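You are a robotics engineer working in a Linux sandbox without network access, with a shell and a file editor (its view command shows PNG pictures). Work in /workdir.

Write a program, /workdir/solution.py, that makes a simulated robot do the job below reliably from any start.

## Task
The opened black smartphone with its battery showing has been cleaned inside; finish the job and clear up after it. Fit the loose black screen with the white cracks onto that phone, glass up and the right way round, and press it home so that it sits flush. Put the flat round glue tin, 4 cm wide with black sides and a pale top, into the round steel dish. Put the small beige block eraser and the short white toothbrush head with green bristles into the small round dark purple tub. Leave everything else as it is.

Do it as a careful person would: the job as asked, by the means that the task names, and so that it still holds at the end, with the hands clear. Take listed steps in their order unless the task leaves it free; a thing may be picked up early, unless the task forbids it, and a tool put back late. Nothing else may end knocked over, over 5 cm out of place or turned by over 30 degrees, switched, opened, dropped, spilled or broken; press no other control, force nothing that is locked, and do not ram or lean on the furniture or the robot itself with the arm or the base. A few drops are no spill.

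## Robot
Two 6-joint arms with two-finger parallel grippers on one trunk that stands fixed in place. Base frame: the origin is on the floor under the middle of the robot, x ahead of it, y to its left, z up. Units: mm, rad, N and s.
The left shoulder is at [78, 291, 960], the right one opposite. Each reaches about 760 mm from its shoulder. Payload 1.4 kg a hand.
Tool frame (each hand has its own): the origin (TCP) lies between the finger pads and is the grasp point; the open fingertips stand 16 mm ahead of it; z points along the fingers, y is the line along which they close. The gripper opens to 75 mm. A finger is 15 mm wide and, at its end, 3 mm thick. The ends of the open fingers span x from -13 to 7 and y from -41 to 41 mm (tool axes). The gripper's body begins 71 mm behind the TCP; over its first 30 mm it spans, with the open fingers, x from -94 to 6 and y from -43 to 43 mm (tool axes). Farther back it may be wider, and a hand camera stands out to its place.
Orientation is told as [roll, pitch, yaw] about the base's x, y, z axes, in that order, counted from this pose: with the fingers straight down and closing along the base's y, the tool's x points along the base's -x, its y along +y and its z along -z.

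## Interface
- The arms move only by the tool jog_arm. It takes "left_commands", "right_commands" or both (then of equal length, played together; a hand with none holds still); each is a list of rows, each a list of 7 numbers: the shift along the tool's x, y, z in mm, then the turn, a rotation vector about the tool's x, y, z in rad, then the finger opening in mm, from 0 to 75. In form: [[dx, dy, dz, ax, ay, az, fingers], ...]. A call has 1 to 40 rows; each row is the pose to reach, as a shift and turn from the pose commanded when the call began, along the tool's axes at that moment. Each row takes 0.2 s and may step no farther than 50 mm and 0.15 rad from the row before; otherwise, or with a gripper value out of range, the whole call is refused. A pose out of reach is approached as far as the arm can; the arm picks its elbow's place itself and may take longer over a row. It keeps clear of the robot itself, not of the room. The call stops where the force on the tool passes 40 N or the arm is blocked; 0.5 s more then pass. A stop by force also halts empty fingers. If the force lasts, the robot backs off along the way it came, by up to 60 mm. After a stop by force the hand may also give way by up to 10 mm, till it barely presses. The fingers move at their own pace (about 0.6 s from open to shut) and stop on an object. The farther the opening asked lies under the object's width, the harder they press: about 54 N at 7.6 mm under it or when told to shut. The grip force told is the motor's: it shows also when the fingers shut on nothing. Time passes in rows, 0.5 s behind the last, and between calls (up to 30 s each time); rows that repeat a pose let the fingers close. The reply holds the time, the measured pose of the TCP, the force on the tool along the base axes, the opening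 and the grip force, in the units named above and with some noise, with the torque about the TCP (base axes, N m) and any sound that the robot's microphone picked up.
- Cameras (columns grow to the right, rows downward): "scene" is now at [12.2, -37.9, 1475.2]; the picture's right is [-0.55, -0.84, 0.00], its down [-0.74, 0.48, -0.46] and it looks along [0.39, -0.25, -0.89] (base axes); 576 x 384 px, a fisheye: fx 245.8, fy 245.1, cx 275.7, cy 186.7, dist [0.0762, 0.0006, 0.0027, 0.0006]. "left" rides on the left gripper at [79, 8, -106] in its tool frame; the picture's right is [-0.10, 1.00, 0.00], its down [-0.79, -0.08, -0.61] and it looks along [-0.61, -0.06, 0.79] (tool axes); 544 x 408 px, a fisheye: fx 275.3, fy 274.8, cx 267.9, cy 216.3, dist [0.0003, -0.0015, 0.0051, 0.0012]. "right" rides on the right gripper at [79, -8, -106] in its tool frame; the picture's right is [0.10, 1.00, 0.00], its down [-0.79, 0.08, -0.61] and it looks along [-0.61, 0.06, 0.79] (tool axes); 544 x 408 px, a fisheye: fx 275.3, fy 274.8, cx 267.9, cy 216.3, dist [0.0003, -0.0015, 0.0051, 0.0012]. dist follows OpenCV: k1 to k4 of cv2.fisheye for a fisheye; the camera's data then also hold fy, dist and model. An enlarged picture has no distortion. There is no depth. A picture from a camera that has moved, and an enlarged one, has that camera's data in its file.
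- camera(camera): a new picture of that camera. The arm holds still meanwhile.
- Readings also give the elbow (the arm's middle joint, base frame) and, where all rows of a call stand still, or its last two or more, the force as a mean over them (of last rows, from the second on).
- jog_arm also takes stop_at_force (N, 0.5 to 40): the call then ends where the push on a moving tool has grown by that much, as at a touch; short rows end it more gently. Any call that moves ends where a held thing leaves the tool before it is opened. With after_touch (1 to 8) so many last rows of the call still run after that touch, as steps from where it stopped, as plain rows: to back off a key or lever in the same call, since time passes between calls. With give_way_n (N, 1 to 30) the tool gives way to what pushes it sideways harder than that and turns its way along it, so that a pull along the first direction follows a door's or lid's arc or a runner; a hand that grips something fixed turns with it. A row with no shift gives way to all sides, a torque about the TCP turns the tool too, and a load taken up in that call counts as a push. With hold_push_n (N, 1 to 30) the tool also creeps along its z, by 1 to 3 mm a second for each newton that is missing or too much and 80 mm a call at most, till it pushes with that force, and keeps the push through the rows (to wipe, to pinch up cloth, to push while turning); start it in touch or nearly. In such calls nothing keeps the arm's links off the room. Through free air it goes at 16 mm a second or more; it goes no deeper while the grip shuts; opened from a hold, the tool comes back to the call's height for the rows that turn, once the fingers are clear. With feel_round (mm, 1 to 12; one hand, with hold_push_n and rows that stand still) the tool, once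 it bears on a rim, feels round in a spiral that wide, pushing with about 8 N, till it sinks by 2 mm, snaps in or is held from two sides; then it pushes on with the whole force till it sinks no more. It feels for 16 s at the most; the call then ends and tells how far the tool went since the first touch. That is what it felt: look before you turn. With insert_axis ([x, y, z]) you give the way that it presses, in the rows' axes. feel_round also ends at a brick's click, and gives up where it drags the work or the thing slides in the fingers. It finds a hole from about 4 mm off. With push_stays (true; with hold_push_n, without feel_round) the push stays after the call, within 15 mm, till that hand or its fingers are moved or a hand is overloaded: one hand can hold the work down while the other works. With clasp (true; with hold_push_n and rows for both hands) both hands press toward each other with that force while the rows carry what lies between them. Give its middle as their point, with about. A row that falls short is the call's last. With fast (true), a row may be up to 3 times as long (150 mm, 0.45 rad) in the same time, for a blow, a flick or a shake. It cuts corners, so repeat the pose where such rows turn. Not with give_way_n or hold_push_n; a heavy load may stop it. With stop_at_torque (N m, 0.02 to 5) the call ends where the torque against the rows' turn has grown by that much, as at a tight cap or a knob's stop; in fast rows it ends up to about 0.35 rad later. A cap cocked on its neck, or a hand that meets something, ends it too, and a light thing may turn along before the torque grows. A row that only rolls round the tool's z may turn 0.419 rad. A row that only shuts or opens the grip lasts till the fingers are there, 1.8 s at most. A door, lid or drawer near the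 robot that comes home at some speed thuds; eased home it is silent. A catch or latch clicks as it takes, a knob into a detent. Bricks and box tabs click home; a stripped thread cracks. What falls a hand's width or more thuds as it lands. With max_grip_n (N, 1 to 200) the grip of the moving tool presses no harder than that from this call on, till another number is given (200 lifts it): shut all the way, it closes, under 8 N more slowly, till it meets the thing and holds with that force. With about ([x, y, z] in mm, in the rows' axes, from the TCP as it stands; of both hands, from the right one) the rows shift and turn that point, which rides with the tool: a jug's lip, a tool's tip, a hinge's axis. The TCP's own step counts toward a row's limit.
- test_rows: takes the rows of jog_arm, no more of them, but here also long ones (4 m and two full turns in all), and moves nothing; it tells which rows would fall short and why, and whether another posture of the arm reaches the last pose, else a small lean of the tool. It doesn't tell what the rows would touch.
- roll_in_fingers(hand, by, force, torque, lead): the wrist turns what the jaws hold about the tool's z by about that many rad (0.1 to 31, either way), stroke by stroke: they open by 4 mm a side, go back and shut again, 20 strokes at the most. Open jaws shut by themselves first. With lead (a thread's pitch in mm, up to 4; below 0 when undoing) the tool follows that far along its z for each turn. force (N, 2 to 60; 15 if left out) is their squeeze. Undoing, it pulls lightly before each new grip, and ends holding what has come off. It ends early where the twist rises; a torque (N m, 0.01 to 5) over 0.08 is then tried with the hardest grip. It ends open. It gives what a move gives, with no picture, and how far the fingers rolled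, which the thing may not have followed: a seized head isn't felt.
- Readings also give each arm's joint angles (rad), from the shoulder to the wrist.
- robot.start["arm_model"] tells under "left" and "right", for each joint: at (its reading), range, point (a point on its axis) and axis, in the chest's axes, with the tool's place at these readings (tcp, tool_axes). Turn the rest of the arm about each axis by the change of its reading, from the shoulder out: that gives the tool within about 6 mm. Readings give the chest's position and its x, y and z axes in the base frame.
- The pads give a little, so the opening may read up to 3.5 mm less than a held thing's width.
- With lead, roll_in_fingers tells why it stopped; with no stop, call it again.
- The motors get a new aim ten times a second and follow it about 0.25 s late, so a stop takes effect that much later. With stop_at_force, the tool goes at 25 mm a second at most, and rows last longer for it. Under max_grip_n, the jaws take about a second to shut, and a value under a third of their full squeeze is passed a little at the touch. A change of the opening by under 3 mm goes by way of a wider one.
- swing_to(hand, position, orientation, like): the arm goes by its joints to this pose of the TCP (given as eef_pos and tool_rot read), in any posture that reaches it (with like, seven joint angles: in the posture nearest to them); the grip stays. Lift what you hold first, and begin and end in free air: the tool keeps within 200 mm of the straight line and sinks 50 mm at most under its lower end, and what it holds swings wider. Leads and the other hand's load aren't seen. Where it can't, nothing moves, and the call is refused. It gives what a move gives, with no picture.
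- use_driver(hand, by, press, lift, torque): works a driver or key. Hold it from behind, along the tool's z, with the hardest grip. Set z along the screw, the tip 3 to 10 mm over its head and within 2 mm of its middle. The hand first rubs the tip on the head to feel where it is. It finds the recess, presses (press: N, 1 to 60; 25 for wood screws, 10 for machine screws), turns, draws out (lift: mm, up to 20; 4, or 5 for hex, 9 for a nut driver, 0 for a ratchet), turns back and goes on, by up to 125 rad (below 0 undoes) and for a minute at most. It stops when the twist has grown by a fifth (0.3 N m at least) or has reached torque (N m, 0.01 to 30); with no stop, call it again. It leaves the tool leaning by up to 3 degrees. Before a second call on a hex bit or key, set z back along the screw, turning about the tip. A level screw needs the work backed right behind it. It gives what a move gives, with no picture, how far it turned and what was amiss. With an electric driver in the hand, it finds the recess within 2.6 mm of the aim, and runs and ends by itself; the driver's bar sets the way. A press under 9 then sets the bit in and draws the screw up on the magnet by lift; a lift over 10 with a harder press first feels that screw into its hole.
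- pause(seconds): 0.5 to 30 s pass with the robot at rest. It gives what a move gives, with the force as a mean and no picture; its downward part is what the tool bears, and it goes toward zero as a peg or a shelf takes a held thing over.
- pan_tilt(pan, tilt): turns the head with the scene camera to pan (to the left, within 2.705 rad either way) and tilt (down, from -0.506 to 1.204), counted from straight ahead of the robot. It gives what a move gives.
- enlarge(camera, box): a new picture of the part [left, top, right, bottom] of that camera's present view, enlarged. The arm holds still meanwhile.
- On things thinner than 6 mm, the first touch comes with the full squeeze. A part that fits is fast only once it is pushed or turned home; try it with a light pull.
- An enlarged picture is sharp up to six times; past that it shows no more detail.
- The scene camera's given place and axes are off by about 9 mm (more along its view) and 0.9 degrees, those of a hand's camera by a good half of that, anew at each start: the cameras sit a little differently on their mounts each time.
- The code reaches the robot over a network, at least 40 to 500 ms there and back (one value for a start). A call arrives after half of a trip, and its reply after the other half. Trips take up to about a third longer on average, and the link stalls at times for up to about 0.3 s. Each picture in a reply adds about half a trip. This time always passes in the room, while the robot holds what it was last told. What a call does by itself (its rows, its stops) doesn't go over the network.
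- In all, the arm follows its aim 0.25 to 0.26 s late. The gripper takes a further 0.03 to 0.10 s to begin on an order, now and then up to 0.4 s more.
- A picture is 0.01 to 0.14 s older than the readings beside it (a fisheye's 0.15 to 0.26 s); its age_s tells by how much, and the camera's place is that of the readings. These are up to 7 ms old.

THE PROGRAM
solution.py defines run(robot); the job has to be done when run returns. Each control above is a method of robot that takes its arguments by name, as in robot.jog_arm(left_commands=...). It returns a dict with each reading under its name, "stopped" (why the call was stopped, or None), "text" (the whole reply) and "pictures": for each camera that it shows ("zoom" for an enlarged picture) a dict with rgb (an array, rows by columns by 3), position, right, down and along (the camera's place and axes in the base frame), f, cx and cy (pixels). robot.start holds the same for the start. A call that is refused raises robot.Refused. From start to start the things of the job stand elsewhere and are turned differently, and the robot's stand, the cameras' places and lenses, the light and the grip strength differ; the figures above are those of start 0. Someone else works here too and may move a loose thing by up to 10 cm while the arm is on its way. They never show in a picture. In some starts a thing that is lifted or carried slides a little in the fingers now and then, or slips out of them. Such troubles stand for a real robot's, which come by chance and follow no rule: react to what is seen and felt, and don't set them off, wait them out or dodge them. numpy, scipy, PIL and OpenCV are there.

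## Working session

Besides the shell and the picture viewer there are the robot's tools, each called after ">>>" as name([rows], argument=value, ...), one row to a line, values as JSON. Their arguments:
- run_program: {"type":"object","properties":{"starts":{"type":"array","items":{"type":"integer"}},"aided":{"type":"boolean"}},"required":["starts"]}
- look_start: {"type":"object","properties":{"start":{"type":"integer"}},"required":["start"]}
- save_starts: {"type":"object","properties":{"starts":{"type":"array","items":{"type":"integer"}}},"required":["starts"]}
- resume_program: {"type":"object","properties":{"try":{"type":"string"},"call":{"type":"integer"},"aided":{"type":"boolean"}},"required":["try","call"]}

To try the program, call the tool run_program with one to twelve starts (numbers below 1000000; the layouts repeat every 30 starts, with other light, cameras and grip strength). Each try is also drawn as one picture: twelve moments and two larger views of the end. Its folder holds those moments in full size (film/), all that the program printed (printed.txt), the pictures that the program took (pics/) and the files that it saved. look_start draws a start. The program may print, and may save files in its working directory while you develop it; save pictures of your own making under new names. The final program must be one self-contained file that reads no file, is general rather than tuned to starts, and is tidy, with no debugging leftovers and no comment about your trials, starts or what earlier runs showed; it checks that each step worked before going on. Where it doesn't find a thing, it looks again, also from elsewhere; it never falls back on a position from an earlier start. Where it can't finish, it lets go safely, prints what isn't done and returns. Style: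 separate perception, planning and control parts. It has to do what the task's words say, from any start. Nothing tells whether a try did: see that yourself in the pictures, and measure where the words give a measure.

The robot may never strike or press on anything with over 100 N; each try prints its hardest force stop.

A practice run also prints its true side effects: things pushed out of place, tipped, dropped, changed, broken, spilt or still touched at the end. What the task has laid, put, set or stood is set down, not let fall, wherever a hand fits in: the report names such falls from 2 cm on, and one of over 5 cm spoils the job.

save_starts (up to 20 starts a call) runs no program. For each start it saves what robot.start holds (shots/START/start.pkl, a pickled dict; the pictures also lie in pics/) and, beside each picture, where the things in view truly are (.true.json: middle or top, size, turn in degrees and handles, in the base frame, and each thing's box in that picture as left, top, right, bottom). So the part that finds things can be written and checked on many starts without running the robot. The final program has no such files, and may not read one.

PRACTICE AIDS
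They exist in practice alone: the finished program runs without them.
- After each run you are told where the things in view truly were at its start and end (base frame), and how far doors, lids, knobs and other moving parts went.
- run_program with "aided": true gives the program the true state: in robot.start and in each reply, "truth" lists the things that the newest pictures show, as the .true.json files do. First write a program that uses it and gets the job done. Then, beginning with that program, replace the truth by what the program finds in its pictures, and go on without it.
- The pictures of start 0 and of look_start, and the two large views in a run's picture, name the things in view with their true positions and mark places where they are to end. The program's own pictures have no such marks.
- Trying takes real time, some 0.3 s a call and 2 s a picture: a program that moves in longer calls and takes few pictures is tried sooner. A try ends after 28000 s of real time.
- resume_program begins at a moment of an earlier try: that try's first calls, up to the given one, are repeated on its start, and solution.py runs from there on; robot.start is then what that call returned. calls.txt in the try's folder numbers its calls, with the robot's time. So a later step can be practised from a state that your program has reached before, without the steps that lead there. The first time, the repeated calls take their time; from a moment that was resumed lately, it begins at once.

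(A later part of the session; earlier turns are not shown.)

```bash
cd /workdir && cat parts/p3_locate.py parts/p4_find.py
```

```text
# ======================================================================
# Perception: where a hand truly is
# ======================================================================

MAT = 763.0
CLUTTER = MAT + 4.0

# Silhouette of a finger in the tool's axes: (x, z) along the back edge of its
# pad, and (thickness, z) along the outer edge of its front.
FINGER_BACK = [(-4.8, 16), (-12.7, 8), (-22.5, -5), (-32.0, -20), (-42.0, -35)]
FINGER_SIDE = [(2.9, 14), (7.6, -12.9), (12.5, -25), (20.8, -45)]
FINGER_FRONT, FINGER_END, FINGER_BEVEL = 7.0, 16.0, 0.45


def finger_outline(opening):
    parts = []
    for side in (1, -1):
        pad = side * (opening / 2 + FINGER_BEVEL)
        back = [(FINGER_FRONT - 2, pad, FINGER_END)] + [(x, pad, z) for x, z in FINGER_BACK]
        outer = [(FINGER_FRONT, side * (opening / 2 + y), z) for y, z in FINGER_SIDE]
        end = [(FINGER_FRONT - 1.05, side * (opening / 2 + y), FINGER_END) for y in (0.3, 2.2)]
        parts += [Outline.polyline(back, (0, -side, 0)), Outline.polyline(outer, (0, side, 0)),
                  Outline.polyline(end, (0, 0, 1), 0.3)]
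    return Outline.joined(parts)


def blank(view, points, margin=4):
    """Marks the hull of points, given in the camera's axes, as not showing the bench."""
    edges = np.vstack([np.linspace(a, b, 6) for a in points for b in points])
    if view.dist is None:
        edges = edges[edges[:, 2] > 8]
    hull = cv2.convexHull(np.clip(view.pixels(edges), -5000, 5000).astype(np.int32))
    cv2.fillConvexPoly(view.usable, hull, 0)
    cv2.polylines(view.usable, [hull], True, 0, max(1, int(margin * view.focal[0] / 140)))


def blank_gripper(view, mount, opening):
    """Blanks the fingers and the gripper's body in a hand camera's view; mount is the camera in the tool."""
    solids = [[(x, y, z) for x in (-94, 6) for y in (-75, 75) for z in (-68, -90)]]
    for side in (1, -1):
        for thickness, low, back, high in ((3, 16, -24, -13), (8, -13, -80, -70)):
            wide = 8 if high > -20 else 32
            solids.append([(x, side * (opening / 2 + y), low) for x in (7, -13 if low > 0 else -28) for y in (0, thickness)]
                          + [(x, side * (opening / 2 + y), high) for x in (7, back - 4) for y in (0, wide)])
    for solid in solids:
        blank(view, apply(inverse(mount), solid))
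    if view.dist is not None:
        height, width = view.usable.shape
        u, v = np.meshgrid(np.arange(width), np.arange(height))
        view.usable[np.hypot(u - view.centre[0], v - view.centre[1]) > view.focal[0]] = 0


def flattened(plan):
    """A plan's colours with slow changes of light taken out."""
    seen = plan.seen.astype(np.float32)
    root = np.sqrt(plan.rgb + 4) * seen[..., None]
    mean = cv2.GaussianBlur(root, (0, 0), 6 / plan.grain) / (cv2.GaussianBlur(seen, (0, 0), 6 / plan.grain) + 1e-4)[..., None]
    return cv2.GaussianBlur((root - mean) * seen[..., None], (0, 0), 0.7)


class BenchMap:
    """The head camera's plan of the bench, against which hand cameras find their true pose."""

    GRAIN = 0.7

    def __init__(self, views, centre, half):
        self.eye = views[0].pose[:3, 3]
        self.plan = Plan(views, centre, half, CLUTTER, self.GRAIN)
        self.detail = flattened(self.plan)

    def _matches(self, view, reach, patch, count):
        """Pairs of a pixel in the view and the place on the map that looks the same."""
        ahead = view.pose[:3, 3] + 0.4 * (view.pose[2, 3] - MAT) * view.pose[:3, 2]
        local = Plan([view], ahead, min(260, 130 + 0.6 * (view.pose[2, 3] - MAT)), CLUTTER, self.GRAIN)
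        detail = flattened(local)
        half, reach = int(patch / self.GRAIN), int(reach / self.GRAIN) + 1
        clear = cv2.erode(local.seen.astype(np.uint8), np.ones((2 * half + 3,) * 2, np.uint8), borderValue=0)
        corners = cv2.goodFeaturesToTrack(detail.sum(axis=2), count, 0.002, 0.8 * half, mask=clear, blockSize=half)
        pixels, places = [], []
        for u, v in np.zeros((0, 2), int) if corners is None else corners.reshape(-1, 2).astype(int):
            place = local.places((u, v))
            a, b = np.round(self.plan.cells(place)).astype(int)
            left, top = max(a - half - reach, 0), max(b - half - reach, 0)
            window = self.detail[top:max(b + half + reach + 1, 0), left:max(a + half + reach + 1, 0)]
            if min(window.shape[:2]) < 2 * half + 4:
                continue
            score = cv2.matchTemplate(window, detail[v - half:v + half + 1, u - half:u + half + 1], cv2.TM_CCOEFF_NORMED)
            j, i = np.unravel_index(np.argmax(score), score.shape)
            if score[j, i] < 0.55 or not (0 < i < score.shape[1] - 1 and 0 < j < score.shape[0] - 1):
                continue
            near = score[j - 1:j + 2, i - 1:i + 2]
            slope = np.array([near[1, 2] - near[1, 0], near[2, 1] - near[0, 1]]) / 2
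            twist = (near[2, 2] - near[2, 0] - near[0, 2] + near[0, 0]) / 4
            bend = np.array([[near[1, 2] - 2 * near[1, 1] + near[1, 0], twist],
                             [twist, near[2, 1] - 2 * near[1, 1] + near[0, 1]]])
            if np.linalg.eigvalsh(bend)[1] > -0.004:
                continue
            cell = np.array([left + i + half, top + j + half]) - np.clip(np.linalg.solve(bend, slope), -1, 1)
            pixels.append(view.project(place))
            places.append(self.plan.places(cell))
        return np.array(pixels).reshape(-1, 2), np.array(places).reshape(-1, 3)

    def _misses(self, camera, rays, places):
        """How far matches miss across their line of parallax, and the height that explains the rest."""
        rays = rays @ camera[:3, :3].T
        slopes = rays[:, :2] / rays[:, 2:]
        miss = camera[:2, 3] + slopes * (CLUTTER - camera[2, 3]) - places[:, :2]
        parallax = (places[:, :2] - self.eye[:2]) / (CLUTTER - self.eye[2]) - slopes
        size = np.linalg.norm(parallax, axis=1) + 1e-6
        across = (miss[:, 0] * parallax[:, 1] - miss[:, 1] * parallax[:, 0]) / size
        return across, np.sum(miss * parallax, axis=1) / size, size

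    def locate(self, view, rough):
        """The true pose of a hand's view, or None where too few matches agree; rough allows for large errors."""
        view, start = copy.copy(view), view.pose
        spread = np.array([20, 20, 10, 0.06, 0.06, 0.06] if rough else [4, 4, 3, 0.015, 0.015, 0.015])
        for reach, patch, noise in ((70 if rough else 18, 16, 2.0), (9, 10, 0.7), (6, 7, 0.3)):
            pixels, places = self._matches(view, reach, patch, 120 if reach > 10 else 300)
            if reach > 10 and len(pixels) >= 8:
                seen = view.on_plane(pixels, CLUTTER)[:, :2].copy()
                _, keep = cv2.estimateAffine2D(seen, places[:, :2].copy(), ransacReprojThreshold=5.0)
                pixels, places = pixels[keep.ravel() > 0], places[keep.ravel() > 0]
            if len(pixels) < 8:
                return None
            rays = view.rays(pixels)

            def scaled(change):
                across, along, size = self._misses(start @ step(change), rays, places)
                return np.r_[across / noise, along / np.hypot(noise, 2.5 * size), change / spread]

            guess = inverse(start) @ view.pose
            fit = least_squares(scaled, np.r_[guess[:3, 3], turn_vector(guess[:3, :3])], x_scale=spread, loss="soft_l1")
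            fit = least_squares(scaled, fit.x, x_scale=spread, loss="cauchy")
            view.pose = start @ step(fit.x)
        agreeing = np.sum(np.abs(fit.fun[:-6]).reshape(2, -1).max(axis=0) < 2)
        SAY('locate', agreeing, six(inverse(start) @ view.pose))  #dbg
        return view.pose if agreeing >= 60 else None


# ======================================================================
# Perception: finding the things of the job
# ======================================================================

PHONE_SIZE, PHONE_TOP = (157.8, 72.35), MAT + 7
SCREEN_SIZE, SCREEN_TOP = (155.8, 70.2), MAT + 3.3
TIN_WIDTH, TIN_LID, TIN_HEIGHT = 42.0, 38.5, 11.0
TUB_RADIUS, TUB_FLOOR, TUB_RIM = 33.0, MAT + 5, MAT + 34
DISH_RADIUS, DISH_FLOOR, DISH_RIM = 74.5, MAT + 21, MAT + 49
ERASER_WIDTH, ERASER_HEIGHT = 24.0, 9.0
BRUSH_LENGTH, BRUSH_NECK = 63.0, 7.0
HOLDERS = {"tin": "dish", "eraser": "tub", "brush": "tub"}
RADII = {"dish": DISH_RADIUS, "tub": TUB_RADIUS}

SLABS = (SCREEN_SIZE, 9.0), (PHONE_SIZE, 10.0)
SLAB_OUTLINES = SCREEN_OUTLINE, PHONE_OUTLINE = [Outline.rectangle(*size, corner) for size, corner in SLABS]
SLIDING, TUMBLING = np.array([8, 8, 1e-3, 1e-5, 1e-5, 1e-5]), np.array([8, 8, 8, 0.2, 0.2, 1e-5])


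def ramp(values, low, high):
    return np.clip((values - low) / (high - low), 0, 1).astype(np.float32)


def disc_kernel(size):
    return cv2.getStructuringElement(cv2.MORPH_ELLIPSE, (size, size))


def colour_cast(views):
    """The colour of grey things and the brightness of the mat in some views."""
    pixels = np.vstack([view.rgb[::3, ::3][view.usable[::3, ::3] > 0] for view in views]).astype(float)
    high, low = pixels.max(axis=1), pixels.min(axis=1)
    grey = pixels[(high - low < 0.22 * high) & (high > 45) & (high < 240)]
    tint = np.median(grey / grey.mean(axis=1, keepdims=True), axis=0) if len(grey) > 200 else np.ones(3)
    mat = pixels[pixels[:, 0] < 0.55 * pixels[:, 1], 1]
    return tint * (np.percentile(mat, 65) if len(mat) > 200 else 150.0)


class Tones(Plan):
    """A plan that tells, from 0 to 1, how much each spot looks like each material."""

    def __init__(self, views, centre, half, z, grain):
        super().__init__(views, centre, half, z, grain)
        rgb = self.rgb / colour_cast(views)
        red, green, blue = np.moveaxis(rgb / (rgb.max(axis=2, keepdims=True) + 0.12), 2, 0)
        self.value = rgb.mean(axis=2).astype(np.float32)
        self.bench = ramp(blue - red, 0.2, 0.38)
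        self.dark = ramp(self.value, 0.55, 0.35)
        self.pale = ramp(self.value, 0.65, 0.9) * ramp(blue - red, 0.25, 0.12)
        self.purple = ramp((red + blue) / 2 - green, 0.02, 0.07) * self.dark
        self.green = ramp(green - np.maximum(red, blue), 0.01, 0.09)
        self.orange = ramp(red - blue, 0.25, 0.4) * ramp(red - green, 0.08, 0.18)
        yellow = (red + green) / 2 - blue
        self.beige = (ramp(yellow, 0.02, 0.06) * ramp(yellow, 0.34, 0.24) * ramp(np.abs(red - green), 0.13, 0.07)
                      * ramp(self.value, 0.25, 0.4))
        self.glare = ramp(self.rgb[..., 1], 220, 240) * (1 - self.bench)
        fine = np.log(self.value + 0.15)
        self.busy = ramp(np.abs(cv2.GaussianBlur(fine, (0, 0), 0.6 / grain) - cv2.GaussianBlur(fine, (0, 0), 1.8 / grain)), 0.02, 0.06)

    def mean(self, tone, shape, frame):
        """The mean of a tone over a shape that lies at a pose."""
        local = apply(inverse(frame), self.points)
        inside = shape(local[..., 0], local[..., 1]) & self.seen
        return float(tone[inside].mean()) if inside.any() else 0.0

    def search(self, parts, size, yaws=(0.0,), count=1):
        """The poses at which most of each (tone, shape) part shows that tone, best first, with their scores."""
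        steps = np.arange(-int(size / self.grain), int(size / self.grain) + 1) * self.grain
        x, y = np.meshgrid(steps, steps)
        seen = self.seen.astype(np.float32)
        tones = [tone * seen + 0.4 * (1 - seen) for tone, _ in parts]
        best, best_yaw = np.zeros(seen.shape, np.float32), np.zeros(seen.shape)
        for yaw in yaws:
            score = 1.0
            for tone, (_, shape) in zip(tones, parts):
                kernel = shape(x * np.cos(yaw) + y * np.sin(yaw), y * np.cos(yaw) - x * np.sin(yaw)).astype(np.float32)
                score = score * cv2.filter2D(tone, -1, kernel / kernel.sum(), borderType=cv2.BORDER_REPLICATE)
            best_yaw[score > best] = yaw
            best = np.maximum(best, score)
        found = []
        for _ in range(count):
            v, u = np.unravel_index(np.argmax(best), best.shape)
            found.append((level(*self.places((u, v)), best_yaw[v, u]), float(best[v, u])))
            cv2.circle(best, (int(u), int(v)), int(0.4 * size / self.grain), 0, -1)
        return found


def ring(inner, outer):
    return lambda x, y: (np.hypot(x, y) >= inner) & (np.hypot(x, y) <= outer)


def arc(inner, outer, quarter):
    return lambda x, y: ring(inner, outer)(x, y) & (np.abs(wrap(np.arctan2(y, x) - quarter * np.pi / 2)) <= np.pi / 4)


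def patch(back, front, right, left):
    return lambda x, y: (x >= back) & (x <= front) & (y >= right) & (y <= left)


def border(size, inner, outer):
    """A band along the edge of a rectangle with round corners; distances count outward."""
    def shape(x, y):
        distance = box_distance(x, y, size[0] - 18, size[1] - 18) - 9
        return (distance >= inner) & (distance <= outer)
    return shape


def box_distance(x, y, length, width):
    x, y = np.abs(x) - length / 2, np.abs(y) - width / 2
    return np.hypot(np.maximum(x, 0), np.maximum(y, 0)) + np.minimum(np.maximum(x, y), 0)


def corners(frame, size):
    return apply(frame, [(a * size[0] / 2, b * size[1] / 2, 0) for a in (-1, 1) for b in (-1, 1)])


def laid_flat(frame, z):
    return level(*frame[:2, 3], z, yaw_of(frame))


def slab_kind(views, frame):
    """Tells the opened phone from the cracked screen, and turns the pose so that x points to its top end."""
    tones = Tones(views, frame[:3, 3], 90, frame[2, 3], 0.6)
    if tones.mean(tones.bench, border(SCREEN_SIZE, -5, -2), frame) > 0.22:
        return None, frame
    flipped = frame @ level(0, 0, 0, np.pi)
    left, right = (tones.mean(tones.busy, patch(-62, 62, 6, 28), f) for f in (frame, flipped))
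    if min(left, right) > 0.3:
        low, high = (tones.mean(tones.orange, patch(-75, -50, -32, 32), f) for f in (frame, flipped))
        return "phone" if max(low, high) > 0.02 else None, frame if low > high else flipped
    cracked = max(left, right) > max(0.1, 6 * min(left, right))
    return "screen" if cracked else None, frame if left > right else flipped


def far_sides(outline, frame, views):
    """The part of a phone's outline whose side wall is turned away from the cameras."""
    eye = apply(inverse(frame), views[0].pose[:3, 3])
    return outline.where(outline.outward @ eye < 0.25 * eye[2])


def find_slabs(views, centre, half, height_error=2.0):
    """The opened phone and the cracked screen, by name, as far as they show."""
    tones = Tones(views, centre, half, PHONE_TOP - 2, 1.5)
    parts = [(1 - tones.bench, border(SCREEN_SIZE, -4, 0)), (1 - tones.bench, border(SCREEN_SIZE, -40, -4)),
             (tones.bench, border(SCREEN_SIZE, 1, 5))]
    found = {}
    for frame, score in tones.search(parts, 92, np.radians(np.arange(0, 180, 3)), 5):
        kind, frame = slab_kind(views, frame)
        if kind is None or kind in found or score < 0.35:
            continue
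        outline = far_sides(PHONE_OUTLINE if kind == "phone" else SCREEN_OUTLINE, frame, views)
        frame, share = fit_outline([(view, outline) for view in views], frame,
                                   np.array([5, 5, height_error, 0.004, 0.004, 0.05]), (6, 3, 1.5, 1.5), cyanness)
        KEEP('slab', kind, score, share)  #dbg
        if share > 0.7:
            found[kind] = frame
    return found


def find_screen_on(views, phone):
    """The screen's rough pose where it covers some of the phone, or None."""
    tones = Tones(views, phone[:3, 3], 190, PHONE_TOP + 1, 1.5)
    under = border(PHONE_SIZE, -np.inf, 2)(*np.moveaxis(apply(inverse(phone), tones.points), 2, 0)[:2])
    parts = [(1 - tones.bench, border(SCREEN_SIZE, -4, 0)), (1 - tones.bench, border(SCREEN_SIZE, -40, -4)),
             (np.maximum(tones.bench, 0.9 * under).astype(np.float32), border(SCREEN_SIZE, 1, 5))]
    for frame, score in tones.search(parts, 92, np.radians(np.arange(0, 180, 3)), 4):
        kind, frame = slab_kind(views, frame)
        if kind == "screen" and score > 0.35:
            return frame
    return None


def beyond(frame, slab, eye, rays):
    """How far rays from an eye pass outside of the top face of the screen or the phone."""
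    (length, width), corner = slab
    eye, rays = apply(inverse(frame), eye), rays @ frame[:3, :3]
    x, y, _ = (eye - rays * eye[2] / rays[:, 2:]).T
    return box_distance(x, y, length - 2 * corner, width - 2 * corner) - corner


def fit_pair(views, frames, spreads, reaches):
    """Fits the poses of the screen and the phone to their joint silhouette, in views from one place.

    Returns the two poses, and for each the share of its own part of the silhouette that was found;
    that share is nought if its ends are missing.
    """
    change, eye = np.zeros(12), views[0].pose[:3, 3]
    moved = lambda twelve: [frames[0] @ step(twelve[:6]), frames[1] @ step(twelve[6:])]
    gaps = lambda twelve, rays: np.array([beyond(frame, slab, eye, rays) for frame, slab in zip(moved(twelve), SLABS)])
    for reach in reaches:
        edges = [(view, find_edges(view, outline, frame, reach, cyanness))
                 for frame, outline in zip(moved(change), SLAB_OUTLINES) for view in views]
        rays = np.vstack([view.rays(edge.pixels) @ view.pose[:3, :3].T for view, edge in edges])
        scale, noise, seen, found = (np.concatenate([getattr(edge, name) for _, edge in edges])
                                     for name in ("scale", "noise", "seen", "found"))
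        if found.sum() < 12:
            return frames, [0.0, 0.0]
        change = robust_fit(lambda x: gaps(x, rays[found]).min(axis=0) * (scale / noise)[found], change, np.ravel(spreads))
    owner = np.repeat([0, 1], [len(views) * len(outline.points) for outline in SLAB_OUTLINES])
    expected = np.vstack([apply(frame, outline.points) - eye for frame, outline in zip(moved(change), SLAB_OUTLINES) for _ in views])
    exposed = seen & (gaps(change, expected).max(axis=0) > 0.3) & (gaps(change, expected).min(axis=0) > -0.01)
    agrees = found & (np.abs(gaps(change, rays).min(axis=0)) * scale < 1.5)
    at_end = np.concatenate([np.abs(outline.outward[:, 0]) > 0.9 for outline in SLAB_OUTLINES for _ in views])
    share = lambda part: np.sum(agrees & part) / max(part.sum(), 12)
    parts = [exposed & (owner == i) for i in (0, 1)]
    return moved(change), [share(part) * ((part & at_end).sum() < 20 or share(part & at_end) > 0.3) for part in parts]


def lid_search(views, centre, half, z):
    """The best level pose for the tin's lid, a pale disc in a thin dark ring; its score; and the edges of pale blobs."""
    tones = Tones(views, centre, half, z, 0.8)
    brightest = cv2.dilate(cv2.GaussianBlur(tones.value, (0, 0), 0.8), np.ones((9, 9)))
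    shade = ramp(1 - tones.value / (brightest + 0.01), 0.15, 0.4)
    lid = ramp(tones.value, 0.5, 0.75) * (1 - tones.bench) * (1 - shade)
    parts = [(lid, ring(0, 13)), (lid, ring(14, 18))] + [(shade, arc(19.7, 21.1, k)) for k in range(4)]
    blobs = cv2.morphologyEx((lid > 0.5).astype(np.uint8), cv2.MORPH_OPEN, disc_kernel(15))
    edges = [tones.places(edge[::3, 0]) for edge in cv2.findContours(blobs, cv2.RETR_LIST, cv2.CHAIN_APPROX_NONE)[0]
             if 450 < cv2.contourArea(edge) * tones.grain ** 2 < 2400]
    return *tones.search(parts, 24)[0], edges


def disc_behind(eye, points, radius):
    """The pose of the disc whose edge, seen from an eye, passes through some points."""
    start = pose(None, points.mean(axis=0))
    slab = (2 * radius, 2 * radius), radius
    return start @ step(robust_fit(lambda six: 2 * beyond(start @ step(six), slab, eye, points - eye), np.zeros(6), TUMBLING))


def find_tin(views, centre, half, z):
    """The tin's lid, at the height z unless it is clearly slanted or raised."""
    eye, found = views[0].pose[:3, 3], []
    level_lid, _, edges = lid_search(views, centre, half, z)
    lid = [(view, Outline.ellipse(TIN_LID, TIN_LID, 64)) for view in views]
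    for frame in [level_lid] + [disc_behind(eye, edge, TIN_LID / 2 - 0.4) for edge in edges]:
        frame = fit_outline(lid, frame, TUMBLING, (3, 1.5, 1), lambda colours: -brightness(colours))[0]
        found.append((frame, lid_search([view.counted_from(frame) for view in views], (0, 0), 30, 0)[1]))
    frame, score = max(found, key=lambda option: option[1])
    if np.linalg.norm(frame[2, :2]) < 0.1:
        frame = pose(None, frame[:3, 3])
    lowest = z + TIN_WIDTH / 2 * np.linalg.norm(frame[2, :2])
    return slid(frame, eye, lowest) if frame[2, 3] < lowest + 0.035 * np.linalg.norm(frame[:3, 3] - eye) else frame, score


def find_tub(views, centre, half, z):
    """The middle of the tub's rim."""
    tones = Tones(views, centre, half, z, 1.0)
    parts = [(tones.purple, ring(29, 32.5)), (1 - tones.purple, ring(33.5, 37)), (1 - tones.bench, ring(0, 29))]
    frame, score = tones.search(parts, 40)[0]
    rim = far_sides(Outline.ellipse(2 * TUB_RADIUS, 2 * TUB_RADIUS), frame, views)
    return fit_outline([(view, rim) for view in views], frame, SLIDING, (7, 3, 1.5), cyanness)[0], score


def find_dish(views, centre, half, z):
    """The middle of the dish's rim."""
    tones = Tones(views, centre, half, z, 1.0)
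    steel = 1 - tones.bench
    parts = [(steel, ring(DISH_RADIUS - 7, DISH_RADIUS - 1)), (steel, ring(0, DISH_RADIUS - 7)),
             (1 - steel, ring(DISH_RADIUS + 1, DISH_RADIUS + 6)), (tones.busy, ring(DISH_RADIUS - 2, DISH_RADIUS + 1))]
    return tones.search(parts, DISH_RADIUS + 8)[0]


def find_eraser(views, centre, half, z):
    """The middle of the eraser's top: a beige blob that ends on all sides; near a known place it may be washed out."""
    tones = Tones(views, centre, half, z, 0.8)
    beige = np.maximum(tones.beige, tones.glare) if np.max(half) < 50 else tones.beige
    disc = disc_kernel(13)
    solid = cv2.morphologyEx(cv2.GaussianBlur(beige, (0, 0), 0.8), cv2.MORPH_OPEN, disc)
    parts = [(solid, ring(0, 6)), (solid, ring(6, 10)), (0.5 + 0.5 * tones.bench, ring(15, 22))]
    frame, score = tones.search(parts + [(1 - solid, arc(17, 21, k)) for k in range(4)], 24)[0]
    lit = ramp(tones.value / (tones.mean(tones.value, ring(0, 5), frame) + 0.01), 0.65, 0.8)
    top = cv2.morphologyEx(np.minimum(solid, cv2.GaussianBlur(lit, (0, 0), 1.0)), cv2.MORPH_OPEN, disc)
    for _ in range(3):
        weight = (ramp(top, 0.2, 0.5) + 1e-6) * (np.linalg.norm(tones.points - frame[:3, 3], axis=-1) < 17)
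        frame = pose(None, np.tensordot(weight, tones.points, 2) / weight.sum())
    KEEP('etop', np.dstack([tones.rgb, 255 * top]) if np.max(half) < 100 else None)  #dbg
    return frame, score


def find_brush(views, centre, half, z):
    """The middle of the brush; the pose's x runs from the neck's end to the bristles."""
    yaws = np.radians(np.arange(0, 360, 10))
    for grain in (1.2, 0.5):
        tones = Tones(views, centre, half, z, grain)
        beside = lambda x, y: patch(-27, -2, 4.5, 8)(x, np.abs(y))
        parts = [(tones.pale, patch(-27, 3, -2.8, 2.8)), (1 - tones.pale, beside),
                 (tones.green, patch(9, 28, -6.5, 6.5)), (1 - tones.pale, patch(-35, -30, -3, 3))]
        frame, score = tones.search(parts, 38, yaws)[0]
        centre, half, yaws = frame[:3, 3], 45, yaw_of(frame) + np.radians(np.arange(-8, 9, 2))
    return frame, score


FINDERS = {"tin": (find_tin, MAT + TIN_HEIGHT, 0.3), "eraser": (find_eraser, MAT + ERASER_HEIGHT, 0.3),
           "brush": (find_brush, MAT + BRUSH_NECK / 2, 0.35), "tub": (find_tub, TUB_RIM, 0.25),
           "dish": (find_dish, DISH_RIM, 0.17)}


def find(name, views, centre, half, z=None):
    """The pose of a thing within half of centre, or None; z is the height to expect, if not its usual one."""
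    finder, usual, least = FINDERS[name]
    frame, score = finder(views, centre, half, usual if z is None else z)
    KEEP('find', name, frame, score)  #dbg
    return frame if score > least else None


def triangulate(frame, eye, other, other_eye, noise):
    """Sets a sighting's height right by another one; noise is its error along the thing, across it and in height.

    Returns the new pose, and by how many times their error the two sightings still differ.
    """
    slope, other_slope = ((f[:3, 3] - e) / (f[2, 3] - e[2]) for f, e in ((frame, eye), (other, other_eye)))
    shift = slid(other, other_eye, frame[2, 3])[:3, 3] - frame[:3, 3]
    parallax, gap = ((frame[:3, :3].T @ v)[:2] / noise[:2] for v in (slope - other_slope, shift))
    rise = np.clip(parallax @ gap / (parallax @ parallax + noise[2] ** -2), -3, 16)
    return slid(frame, eye, frame[2, 3] + rise), float(np.linalg.norm(gap - rise * parallax))


def bare(view, frame, radius):
    """The share of a disc round a pose that shows nothing but the mat."""
    tones = Tones([view], frame[:3, 3], radius + 4, frame[2, 3], 1.0)
    SAY('bare', round(tones.mean(tones.bench, ring(0, radius), frame), 2))  #dbg
    return tones.mean(tones.bench, ring(0, radius), frame)


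def shows_inside(views, name, holder):
    """Whether a thing shows inside the dish or the tub whose rim is at the pose holder."""
    if name == "tin":
        tin = find("tin", views, holder[:3, 3], DISH_RADIUS, DISH_FLOOR + TIN_HEIGHT)
        return tin is not None and apart(tin, holder) < DISH_RADIUS - TIN_WIDTH / 2
    tones = Tones(views, holder[:3, 3], TUB_RADIUS + 4, holder[2, 3], 0.6)
    tone, least = (tones.beige, 0.03) if name == "eraser" else (tones.green * ramp(tones.value, 0.15, 0.3), 0.01)
    share = tones.mean(cv2.morphologyEx(tone, cv2.MORPH_OPEN, np.ones((3, 3))), ring(0, TUB_RADIUS - 2), holder)
    KEEP('find', 'in_' + name, None, 10 * share)  #dbg
    return share > least


class Survey:
    """What the head's overview pictures, and any later looks from elsewhere, show of the bench."""

    CENTRE, HALF = (510, 0), (250, 330)

    def __init__(self, views):
        self.things, self.eyes, self.stowed = {}, {}, set()
        self.add(views)
        self.map = BenchMap(views, self.CENTRE, self.HALF)
        self.tones = Tones(views, self.CENTRE, self.HALF, CLUTTER, 1.0)

    def add(self, views):
        """Seeks the things that have not been found yet in views from one place."""
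        self.newest = views
        eye, slabs = views[0].pose[:3, 3], find_slabs(views, self.CENTRE, self.HALF)
        levels = {"phone": PHONE_TOP, "screen": SCREEN_TOP if "phone" in slabs else PHONE_TOP + 2}
        found = {name: slid(frame, eye, levels[name]) for name, frame in slabs.items()}
        found.update({name: find(name, views, self.CENTRE, self.HALF) for name in FINDERS if name not in self.things})
        for name, frame in found.items():
            if frame is not None and name not in self.things:
                self.things[name], self.eyes[name] = frame, eye
        self.stowed |= {name for name, holder in HOLDERS.items()
                        if holder in self.things and shows_inside(views, name, self.things[holder])}

    def lies_outside(self, name):
        """Whether a thing has been found on the bench, clear of its holder."""
        holder = HOLDERS[name]
        if name in self.stowed or not {name, holder} <= set(self.things):
            return False
        rim = self.things[holder]
        return apart(slid(self.things[name], self.eyes[name], rim[2, 3]), rim) > RADII[holder] - 5
```

```bash
cd /workdir && cat parts/p5_arm.py parts/p6_plan.py
```

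```text
# ======================================================================
# Planning: the arm's reach
# ======================================================================

class Arm:
    """Kinematics of one arm, from the model that the robot gives at the start."""

    def __init__(self, start, side):
        model = start["arm_model"][side]
        self.used = [i for i, (low, high) in enumerate(model["range"]) if high > low]
        chest = pose(Rotation.from_matrix(np.array(start["chest axes"]).T).as_matrix(), start["chest position"])
        self.at = np.array(model["at"])[self.used]
        self.limits = np.array(model["range"])[self.used]
        self.points = apply(chest, np.array(model["point"])[self.used])
        axes = np.array(model["axis"])[self.used] @ chest[:3, :3].T
        self.axes = axes / np.linalg.norm(axes, axis=1, keepdims=True)
        self.tool = chest @ pose(Rotation.from_matrix(np.array(model["tool_axes"]).T).as_matrix(), model["tcp"])

    def adjusted(self, offsets, frame):
        """The arm with joints that read off by offsets, in a shifted frame; its elbow never stretches out."""
        arm = copy.copy(self)
        arm.at, arm.tool = self.at - offsets, frame @ self.tool
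        arm.points, arm.axes = apply(frame, self.points), self.axes @ frame[:3, :3].T
        arm.limits = self.limits.copy()
        arm.limits[2, 0] = 0.42
        return arm

    def _chain(self, joints):
        rotation, shift, axes, points = np.eye(3), np.zeros(3), [], []
        for axis, point, angle in zip(self.axes, self.points, joints - self.at):
            axes.append(rotation @ axis)
            points.append(rotation @ point + shift)
            rotation = rotation @ turn(axis * angle)
            shift = points[-1] - rotation @ point
        return pose(rotation, shift) @ self.tool, np.array(axes), np.array(points)

    def forward(self, joints):
        return self._chain(joints)[0]

    def jacobian(self, joints, lever):
        """The tool's pose, and how it shifts and turns (times lever) with each joint."""
        frame, axes, points = self._chain(joints)
        return frame, np.vstack([np.cross(axes, frame[:3, 3] - points).T, lever * axes.T])

    def solve(self, goal, seed=None):
        """Joint angles for a tool pose, and how far they fall short of it in mm."""
        if seed is None:
            away = goal[:3, 3] - self.points[0]
            seed = [np.arctan2(away[1], away[0]) * self.axes[0, 2], 0.7, 1.3, 1.0, np.pi / 2, 0.0]
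        joints, short = np.array(seed, float), np.inf
        for _ in range(40):
            frame, jacobian = self.jacobian(joints, 200)
            miss = np.r_[goal[:3, 3] - frame[:3, 3], 200 * turn_vector(goal[:3, :3] @ frame[:3, :3].T)]
            short, before = np.linalg.norm(miss), short
            if short < 0.005 or abs(before - short) < 1e-3 * short:
                break
            change = np.linalg.solve(jacobian.T @ jacobian + 16 * np.eye(6), jacobian.T @ miss)
            joints = np.clip(joints + change * min(1, 0.4 / np.abs(change).max()), *self.limits.T)
        return joints, short

    def ease(self, goal):
        """How far the joints stay from their ends at a pose, in rad; below 0 if it is out of reach."""
        joints, short = self.solve(goal)
        if short > 0.5:
            return -1.0
        return float(np.min([joints - self.limits[:, 0], self.limits[:, 1] - joints]))


class Calibration:
    """Learns from sightings of the tool how an arm's readings and the map are off."""

    MIDDLE = pose(None, (500, 0, MAT))
    SPREAD = np.array([0.012, 0.012, 0.006, 0.06, 0.04, 0.05, 18, 12, 8, 0.008, 0.015, 0.008])
    NOISE = np.array([1.3, 1.3, 1.0, 0.005, 0.005, 0.005])

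    def __init__(self, nominal):
        self.nominal, self.fixes, self.errors = nominal, [], np.zeros(12)
        self.arm = self._arm(self.errors)

    def _arm(self, errors):
        return self.nominal.adjusted(errors[:6], self.MIDDLE @ step(errors[6:]) @ inverse(self.MIDDLE))

    def _misses(self, errors):
        arm, misses = self._arm(errors), [errors / self.SPREAD]
        for joints, tool in self.fixes:
            frame = arm.forward(joints)
            misses.append(np.r_[tool[:3, 3] - frame[:3, 3], turn_vector(tool[:3, :3] @ frame[:3, :3].T)] / self.NOISE)
        return np.concatenate(misses)

    def add(self, joints, tool):
        self.fixes.append((joints, tool))
        self.errors = least_squares(self._misses, self.errors, x_scale=self.SPREAD, loss="soft_l1", f_scale=2.5).x
        self.arm = self._arm(self.errors)


# ======================================================================
# Planning: grips, releases and ways that keep clear of things
# ======================================================================

TOE, CAMERA = np.array([6.0, 0.0, 16.0]), np.array([79.0, 0.0, -106.0])


def grid(xs, ys, zs):
    return np.stack(np.meshgrid(xs, ys, zs), axis=-1).reshape(-1, 3)


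def gripper_points(opening):
    """Points on the fingers, the gripper's body and its camera, in the tool's axes."""
    depths = np.array([16, 13, 10, 6, 2, -3, -8, -13, -19, -26, -35, -45])
    back = np.interp(-depths, [-z for _, z in FINGER_BACK], [x for x, _ in FINGER_BACK])
    thick = np.interp(-depths, [-z for _, z in FINGER_SIDE], [y for y, _ in FINGER_SIDE])
    parts = [grid([-94, -45, 6], [-43, 0, 43], [-71]), grid([66, 92], [-22, 0, 22], [-93, -119]), grid([25, 45], [-15, 15], [-95])]
    for side in (1, -1):
        for x, y in ((FINGER_FRONT, 0), (FINGER_FRONT, thick), (back, 1.5), ((back + FINGER_FRONT) / 2, 0.75 * thick)):
            parts.append(np.stack(np.broadcast_arrays(x, side * (opening / 2 + y), depths), axis=1))
    return np.vstack(parts)


class Obstacles:
    """What stands on the bench, as upright solids: a distance in the plan and a height for each."""

    def __init__(self, survey, without):
        self.solids = {}
        for name, frame in survey.things.items():
            if name != without:
                self.put(name, frame)
        self.tones = survey.tones
        clutter = self.tones.bench < 0.5
        if without in survey.things:
            clutter &= self._shape(without, survey.things[without])(self.tones.points) > 4
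        clutter = cv2.morphologyEx(clutter.astype(np.uint8), cv2.MORPH_OPEN, np.ones((3, 3)))
        self.free = cv2.distanceTransform(1 - clutter, cv2.DIST_L2, 3) * self.tones.grain

    def put(self, name, frame):
        top = {"phone": 2, "screen": 1, "brush": 10, "eraser": 6, "dish": 4}.get(name, 1)
        self.solids[name] = self._shape(name, frame), frame[2, 3] + top

    @staticmethod
    def _shape(name, frame):
        def outside(points):
            x, y, _ = np.moveaxis(apply(inverse(frame), points), -1, 0)
            if name in ("phone", "screen"):
                return box_distance(x, y, *PHONE_SIZE)
            if name == "brush":
                return np.minimum(box_distance(x, y, BRUSH_LENGTH, BRUSH_NECK), box_distance(x - 18, y, 30, 14))
            middle, half = {"tin": (0, TIN_WIDTH / 2), "eraser": (0, 15), "tub": (TUB_RADIUS - 1.5, 1.5),
                            "dish": (DISH_RADIUS - 5, 6)}[name]
            return np.abs(np.hypot(x, y) - middle) - half
        return outside

    @staticmethod
    def _gap(beside, above):
        return np.hypot(np.maximum(beside, 0), np.maximum(above, 0)) + np.minimum(np.maximum(beside, above), 0)

    def clearance(self, points):
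        """The least distance of points from the known things; the last axis but one lists the points."""
        gaps = [self._gap(shape(points), points[..., 2] - top).min(axis=-1) for shape, top in self.solids.values()]
        return np.min(gaps, axis=0) if gaps else np.full(points.shape[:-2], 50.0)

    def clutter_clearance(self, points):
        """The least distance of points from the small things that lie about, taken to be low."""
        u, v = self.tones.cells(points).T
        beside = map_coordinates(self.free, [v, u], order=1, mode="nearest")
        return float(self._gap(beside, points[:, 2] - MAT - 6).min())

    def lift(self, points, margin):
        """How far points have to be raised to pass over everything."""
        needs = [np.max((top + margin - points[:, 2])[shape(points) < 1.5 * margin], initial=0)
                 for shape, top in self.solids.values()]
        return max([MAT + 8 + margin - points[:, 2].min(), 0] + needs)

    def way(self, start, goal, points, margin=9.0):
        """Poses that carry points, given in the tool's axes, low over the bench from start to goal."""
        count = int(distance(start, goal) / 12) + 2
        frames = [between(start, goal, part) for part in np.linspace(0, 1, count)]
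        needs = np.array([self.lift(apply(frame, points), margin) for frame in frames])
        steps = np.abs(np.subtract.outer(np.arange(count), np.arange(count)))
        return [raised(frame, lift) for frame, lift in zip(frames, np.max(needs - 8 * steps, axis=1))]


@dataclass
class Item:
    """A small thing to put away. Its places count from the pose that its finder gives."""

    name: str
    body: np.ndarray      # points on its surface
    width: float          # across the grip
    opening: float        # of the fingers on their way down
    depth: float          # of the fingertips below its pose
    holds: tuple          # where along its x it may be gripped
    dip: float            # how far its far end is lowered to go into the holder
    span: float           # how far from its expected place a hand's camera seeks it
    noise: tuple          # the finder's error along it, across it and in height

    @property
    def holder(self):
        return HOLDERS[self.name]


def drum(width, height):
    return np.vstack([Outline.ellipse(width, width, 16).points - [0, 0, z] for z in (0, height)])


BRUSH_BODY = np.vstack([grid(np.linspace(-31, 3, 8), [-3.5, 3.5], [-3.5, 3.5]), grid([7, 19, 31], [-6, 6], [-3.5, 9])])
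ITEMS = [
    Item("tin", drum(TIN_WIDTH, TIN_HEIGHT), width=TIN_WIDTH, opening=55, depth=8.5, holds=(0,), dip=0.0,
         span=55, noise=(0.8, 0.8, 0.4)),
    Item("eraser", drum(ERASER_WIDTH + 3, ERASER_HEIGHT), width=ERASER_WIDTH, opening=33, depth=5.0, holds=(-3.5,),
         dip=0.0, span=45, noise=(0.5, 0.5, 4.0)),
    Item("brush", BRUSH_BODY, width=BRUSH_NECK, opening=18, depth=3.5, holds=(-2, -7), dip=0.62,
         span=55, noise=(2.5, 0.5, 4.0)),
]
HOLDER_DEPTHS = {"dish": DISH_RIM - DISH_FLOOR, "tub": TUB_RIM - TUB_FLOOR}
SPARE_OPENING = 9.0


@dataclass
class Transfer:
    """How one arm takes an item and sets it into its holder; the poses count from those things' places."""

    side: str
    place: np.ndarray
    deeper: float
    hold: float
    grip_yaw: float
    grip_tilt: float
    release: np.ndarray
    merit: float


def grip_pose(item, frame, hold, yaw, tilt):
    """The tool's pose for a grip; yaw counts from the item's own, and the tool leans with a slanted item."""
    _, aside, up = turn([0, 0, -yaw_of(frame) - yaw]) @ frame[:3, 2]
    rotation = pointing(yaw_of(frame) + yaw, tilt, np.arctan2(-aside, up))
    overhang = (item.opening - item.width) / 2 + 3
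    return raised(pose(rotation, apply(frame, [hold, 0, -item.depth]) - rotation @ TOE), overhang * abs(aside))


def look_height(tilt):
    """How far above a grip the hand hovers so that its camera looks down steeply enough."""
    ahead, _, height = pointing(0, tilt) @ (CAMERA - TOE)
    return max(26.0, 0.72 * abs(ahead) - height)


def outward(arm, frame):
    """The heading from an arm's shoulder to a pose."""
    away = frame[:3, 3] - arm.points[0]
    return float(np.arctan2(away[1], away[0]))


def reach_merit(arm, goal):
    ease = min(arm.ease(goal), arm.ease(raised(goal, 60)) + 0.05)
    return min(ease, 0.25) / 0.25 if ease > 0.07 else -np.inf


def best_grip(arm, item, frame, tilt, obstacles):
    """(merit, hold, yaw) of the best grip at a tilt."""
    ahead = outward(arm, frame) - yaw_of(frame)
    yaws = (0, np.pi) if item.dip else ahead + np.linspace(-1.2, 1.2, 13)
    fingers, options = gripper_points(item.opening), []
    for hold, yaw in itertools.product(item.holds, yaws):
        goal = grip_pose(item, frame, hold, yaw, tilt)
        points = apply(goal, fingers)
        clear = obstacles.clearance(points)
        sight_lines = np.linspace(apply(raised(goal, look_height(tilt)), CAMERA), apply(frame, item.body[item.body[:, 2] >= 0]), 14)[:-2]
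        merit = (min(clear, 12) / 6 + min(obstacles.clutter_clearance(points), 5) / 5 - 0.6 * abs(wrap(yaw - ahead))
                 - 0.8 * (1 - np.cos(yaw + yaw_of(frame))) - 4 * abs(goal[2, 1])
                 + min(obstacles.clearance(sight_lines.reshape(-1, 3)), 10) / 3)
        options.append((merit - 8 * (clear < 1) if clear > -2.5 else -np.inf, hold, yaw))
    reachable = [(merit + reach_merit(arm, grip_pose(item, frame, hold, yaw, tilt)), hold, yaw)
                 for merit, hold, yaw in sorted(options, reverse=True)[:6] if merit > -np.inf]
    return max(reachable, default=(-np.inf, 0, 0))


def best_release(arm, item, in_tool, holder, obstacles):
    """(merit, tool pose) of the best way to set down an item that has the pose in_tool in the tool's axes."""
    held, tilt = apply(in_tool, item.body), np.arctan2(-in_tool[0, 2], -in_tool[2, 2])
    points = np.vstack([gripper_points(item.width + SPARE_OPENING), held])
    span = 22 if item.holder == "dish" else 12
    best = (-np.inf, None)
    for turned, change in itertools.product((0, -0.4, 0.4), (0, 0.12) if item.dip else (0, 0.15, -0.15, 0.3, -0.3, 0.45)):
        yaw = outward(arm, holder) + turned
        rotation = pointing(yaw, tilt - item.dip + change)
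        floor = holder[2, 3] - HOLDER_DEPTHS[item.holder] - (held @ rotation.T)[:, 2].min()
        offsets = grid(np.linspace(-span, span, 13), [0], [1.0, 4.0, 8.0, 12.0])
        middle = rotation @ (held.max(axis=0) + held.min(axis=0)) / 2
        places = np.r_[(holder[:3, 3] - middle)[:2], floor] + offsets @ turn([0, 0, yaw]).T
        clear = obstacles.clearance(places[:, None] + points @ rotation.T)
        wanted = -15 if item.holder == "dish" else 0
        merits = np.minimum(clear, 6) / 2 - offsets[:, 2] / 10 - np.abs(offsets[:, 0] - wanted) / 40
        choice = np.argmax(merits)
        merit = merits[choice] - 5 * change ** 2 - abs(turned) - 4 * max(item.dip - tilt - 0.15, 0)
        if clear[choice] > 0.5 and merit + 1 > best[0]:
            goal = pose(rotation, places[choice])
            best = max(best, (merit + reach_merit(arm, goal), goal), key=lambda option: option[0])
    return best


def plan_transfer(arms, item, survey, obstacles, failed):
    """The best way to put an item away with either arm, or None.

    Ways like those that failed at the same place count less, and the fingers go deeper after them.
    """
    frame, holder = survey.things[item.name], survey.things[item.holder]
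    failed, plans = [plan for plan in failed if apart(plan.place, frame) < 10], []
    for (side, arm), tilt in itertools.product(arms.items(), (0.2, 0.35, 0.5, 0.6, 0.7, 0.78)):
        merit, hold, yaw = best_grip(arm, item, frame, tilt, obstacles)
        if merit > -np.inf:
            more, release = best_release(arm, item, inverse(grip_pose(item, frame, hold, yaw, tilt)) @ frame, holder, obstacles)
            if more > -np.inf:
                merit += more - tilt - sum(plan.side == side and abs(plan.grip_tilt - tilt) < 0.05 for plan in failed)
                plans.append(Transfer(side, frame, min(len(failed), 2), hold, yaw, tilt, inverse(holder) @ release, merit))
    return max(plans, key=lambda plan: plan.merit, default=None)


def over(frame, height, along=0.0, tilt=0.0):
    """The tool's pose with its fingertips at a height over a phone or screen, closing across it."""
    rotation = pointing(0, tilt)
    return frame @ pose(rotation, np.array([along, 0, height]) - rotation @ [6 * np.sign(tilt), 0, 16])


def plan_fitting(arms, screen, phone):
    """(side, end, tilt) for taking the screen to the phone; end turns their poses to the gripper's heading."""
    plans = []
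    for tilt in (0.0, 0.2, 0.4):
        for (side, arm), yaw in itertools.product(arms.items(), (0, np.pi)):
            end = level(0, 0, 0, yaw)
            merit = min(reach_merit(arm, over(frame @ end, 0, tilt=tilt)) for frame in (screen, phone))
            if merit > -np.inf:
                plans.append((merit + 0.1 * min(arm.ease(over(phone @ end, 0, tilt=tilt)), 1) - 3 * tilt, (side, end, tilt)))
    return max(plans, key=lambda plan: plan[0], default=(0, None))[1]


def resting(screen, phone):
    """The pose in which the screen lies at its place in the plan: on the mat, on the phone, or leaning on it."""
    flat = laid_flat(screen, 0)
    points = grid(np.linspace(-75, 75, 51), np.linspace(-33, 33, 34), [0])
    floor = np.where(box_distance(*apply(inverse(phone) @ flat, points).T[:2], *PHONE_SIZE) < 0, PHONE_TOP + 2, SCREEN_TOP)
    ahead, aside, height = linprog([0, 0, 1], -(points + [0, 0, 1]), -floor, bounds=(None, None)).x
    return flat @ pose(turn([aside, -ahead, 0]), (0, 0, height))


def lookouts(arm):
    """Poses high over the bench from which a hand's camera sees much of it."""
    side = np.sign(arm.points[0, 1])
    places = [pose(None, (x, side * y, MAT + 170)) for x, y in ((400, 140), (340, 40), (430, 250))]
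    return [pose(pointing(0.6 * outward(arm, place)), place[:3, 3]) for place in places]
```

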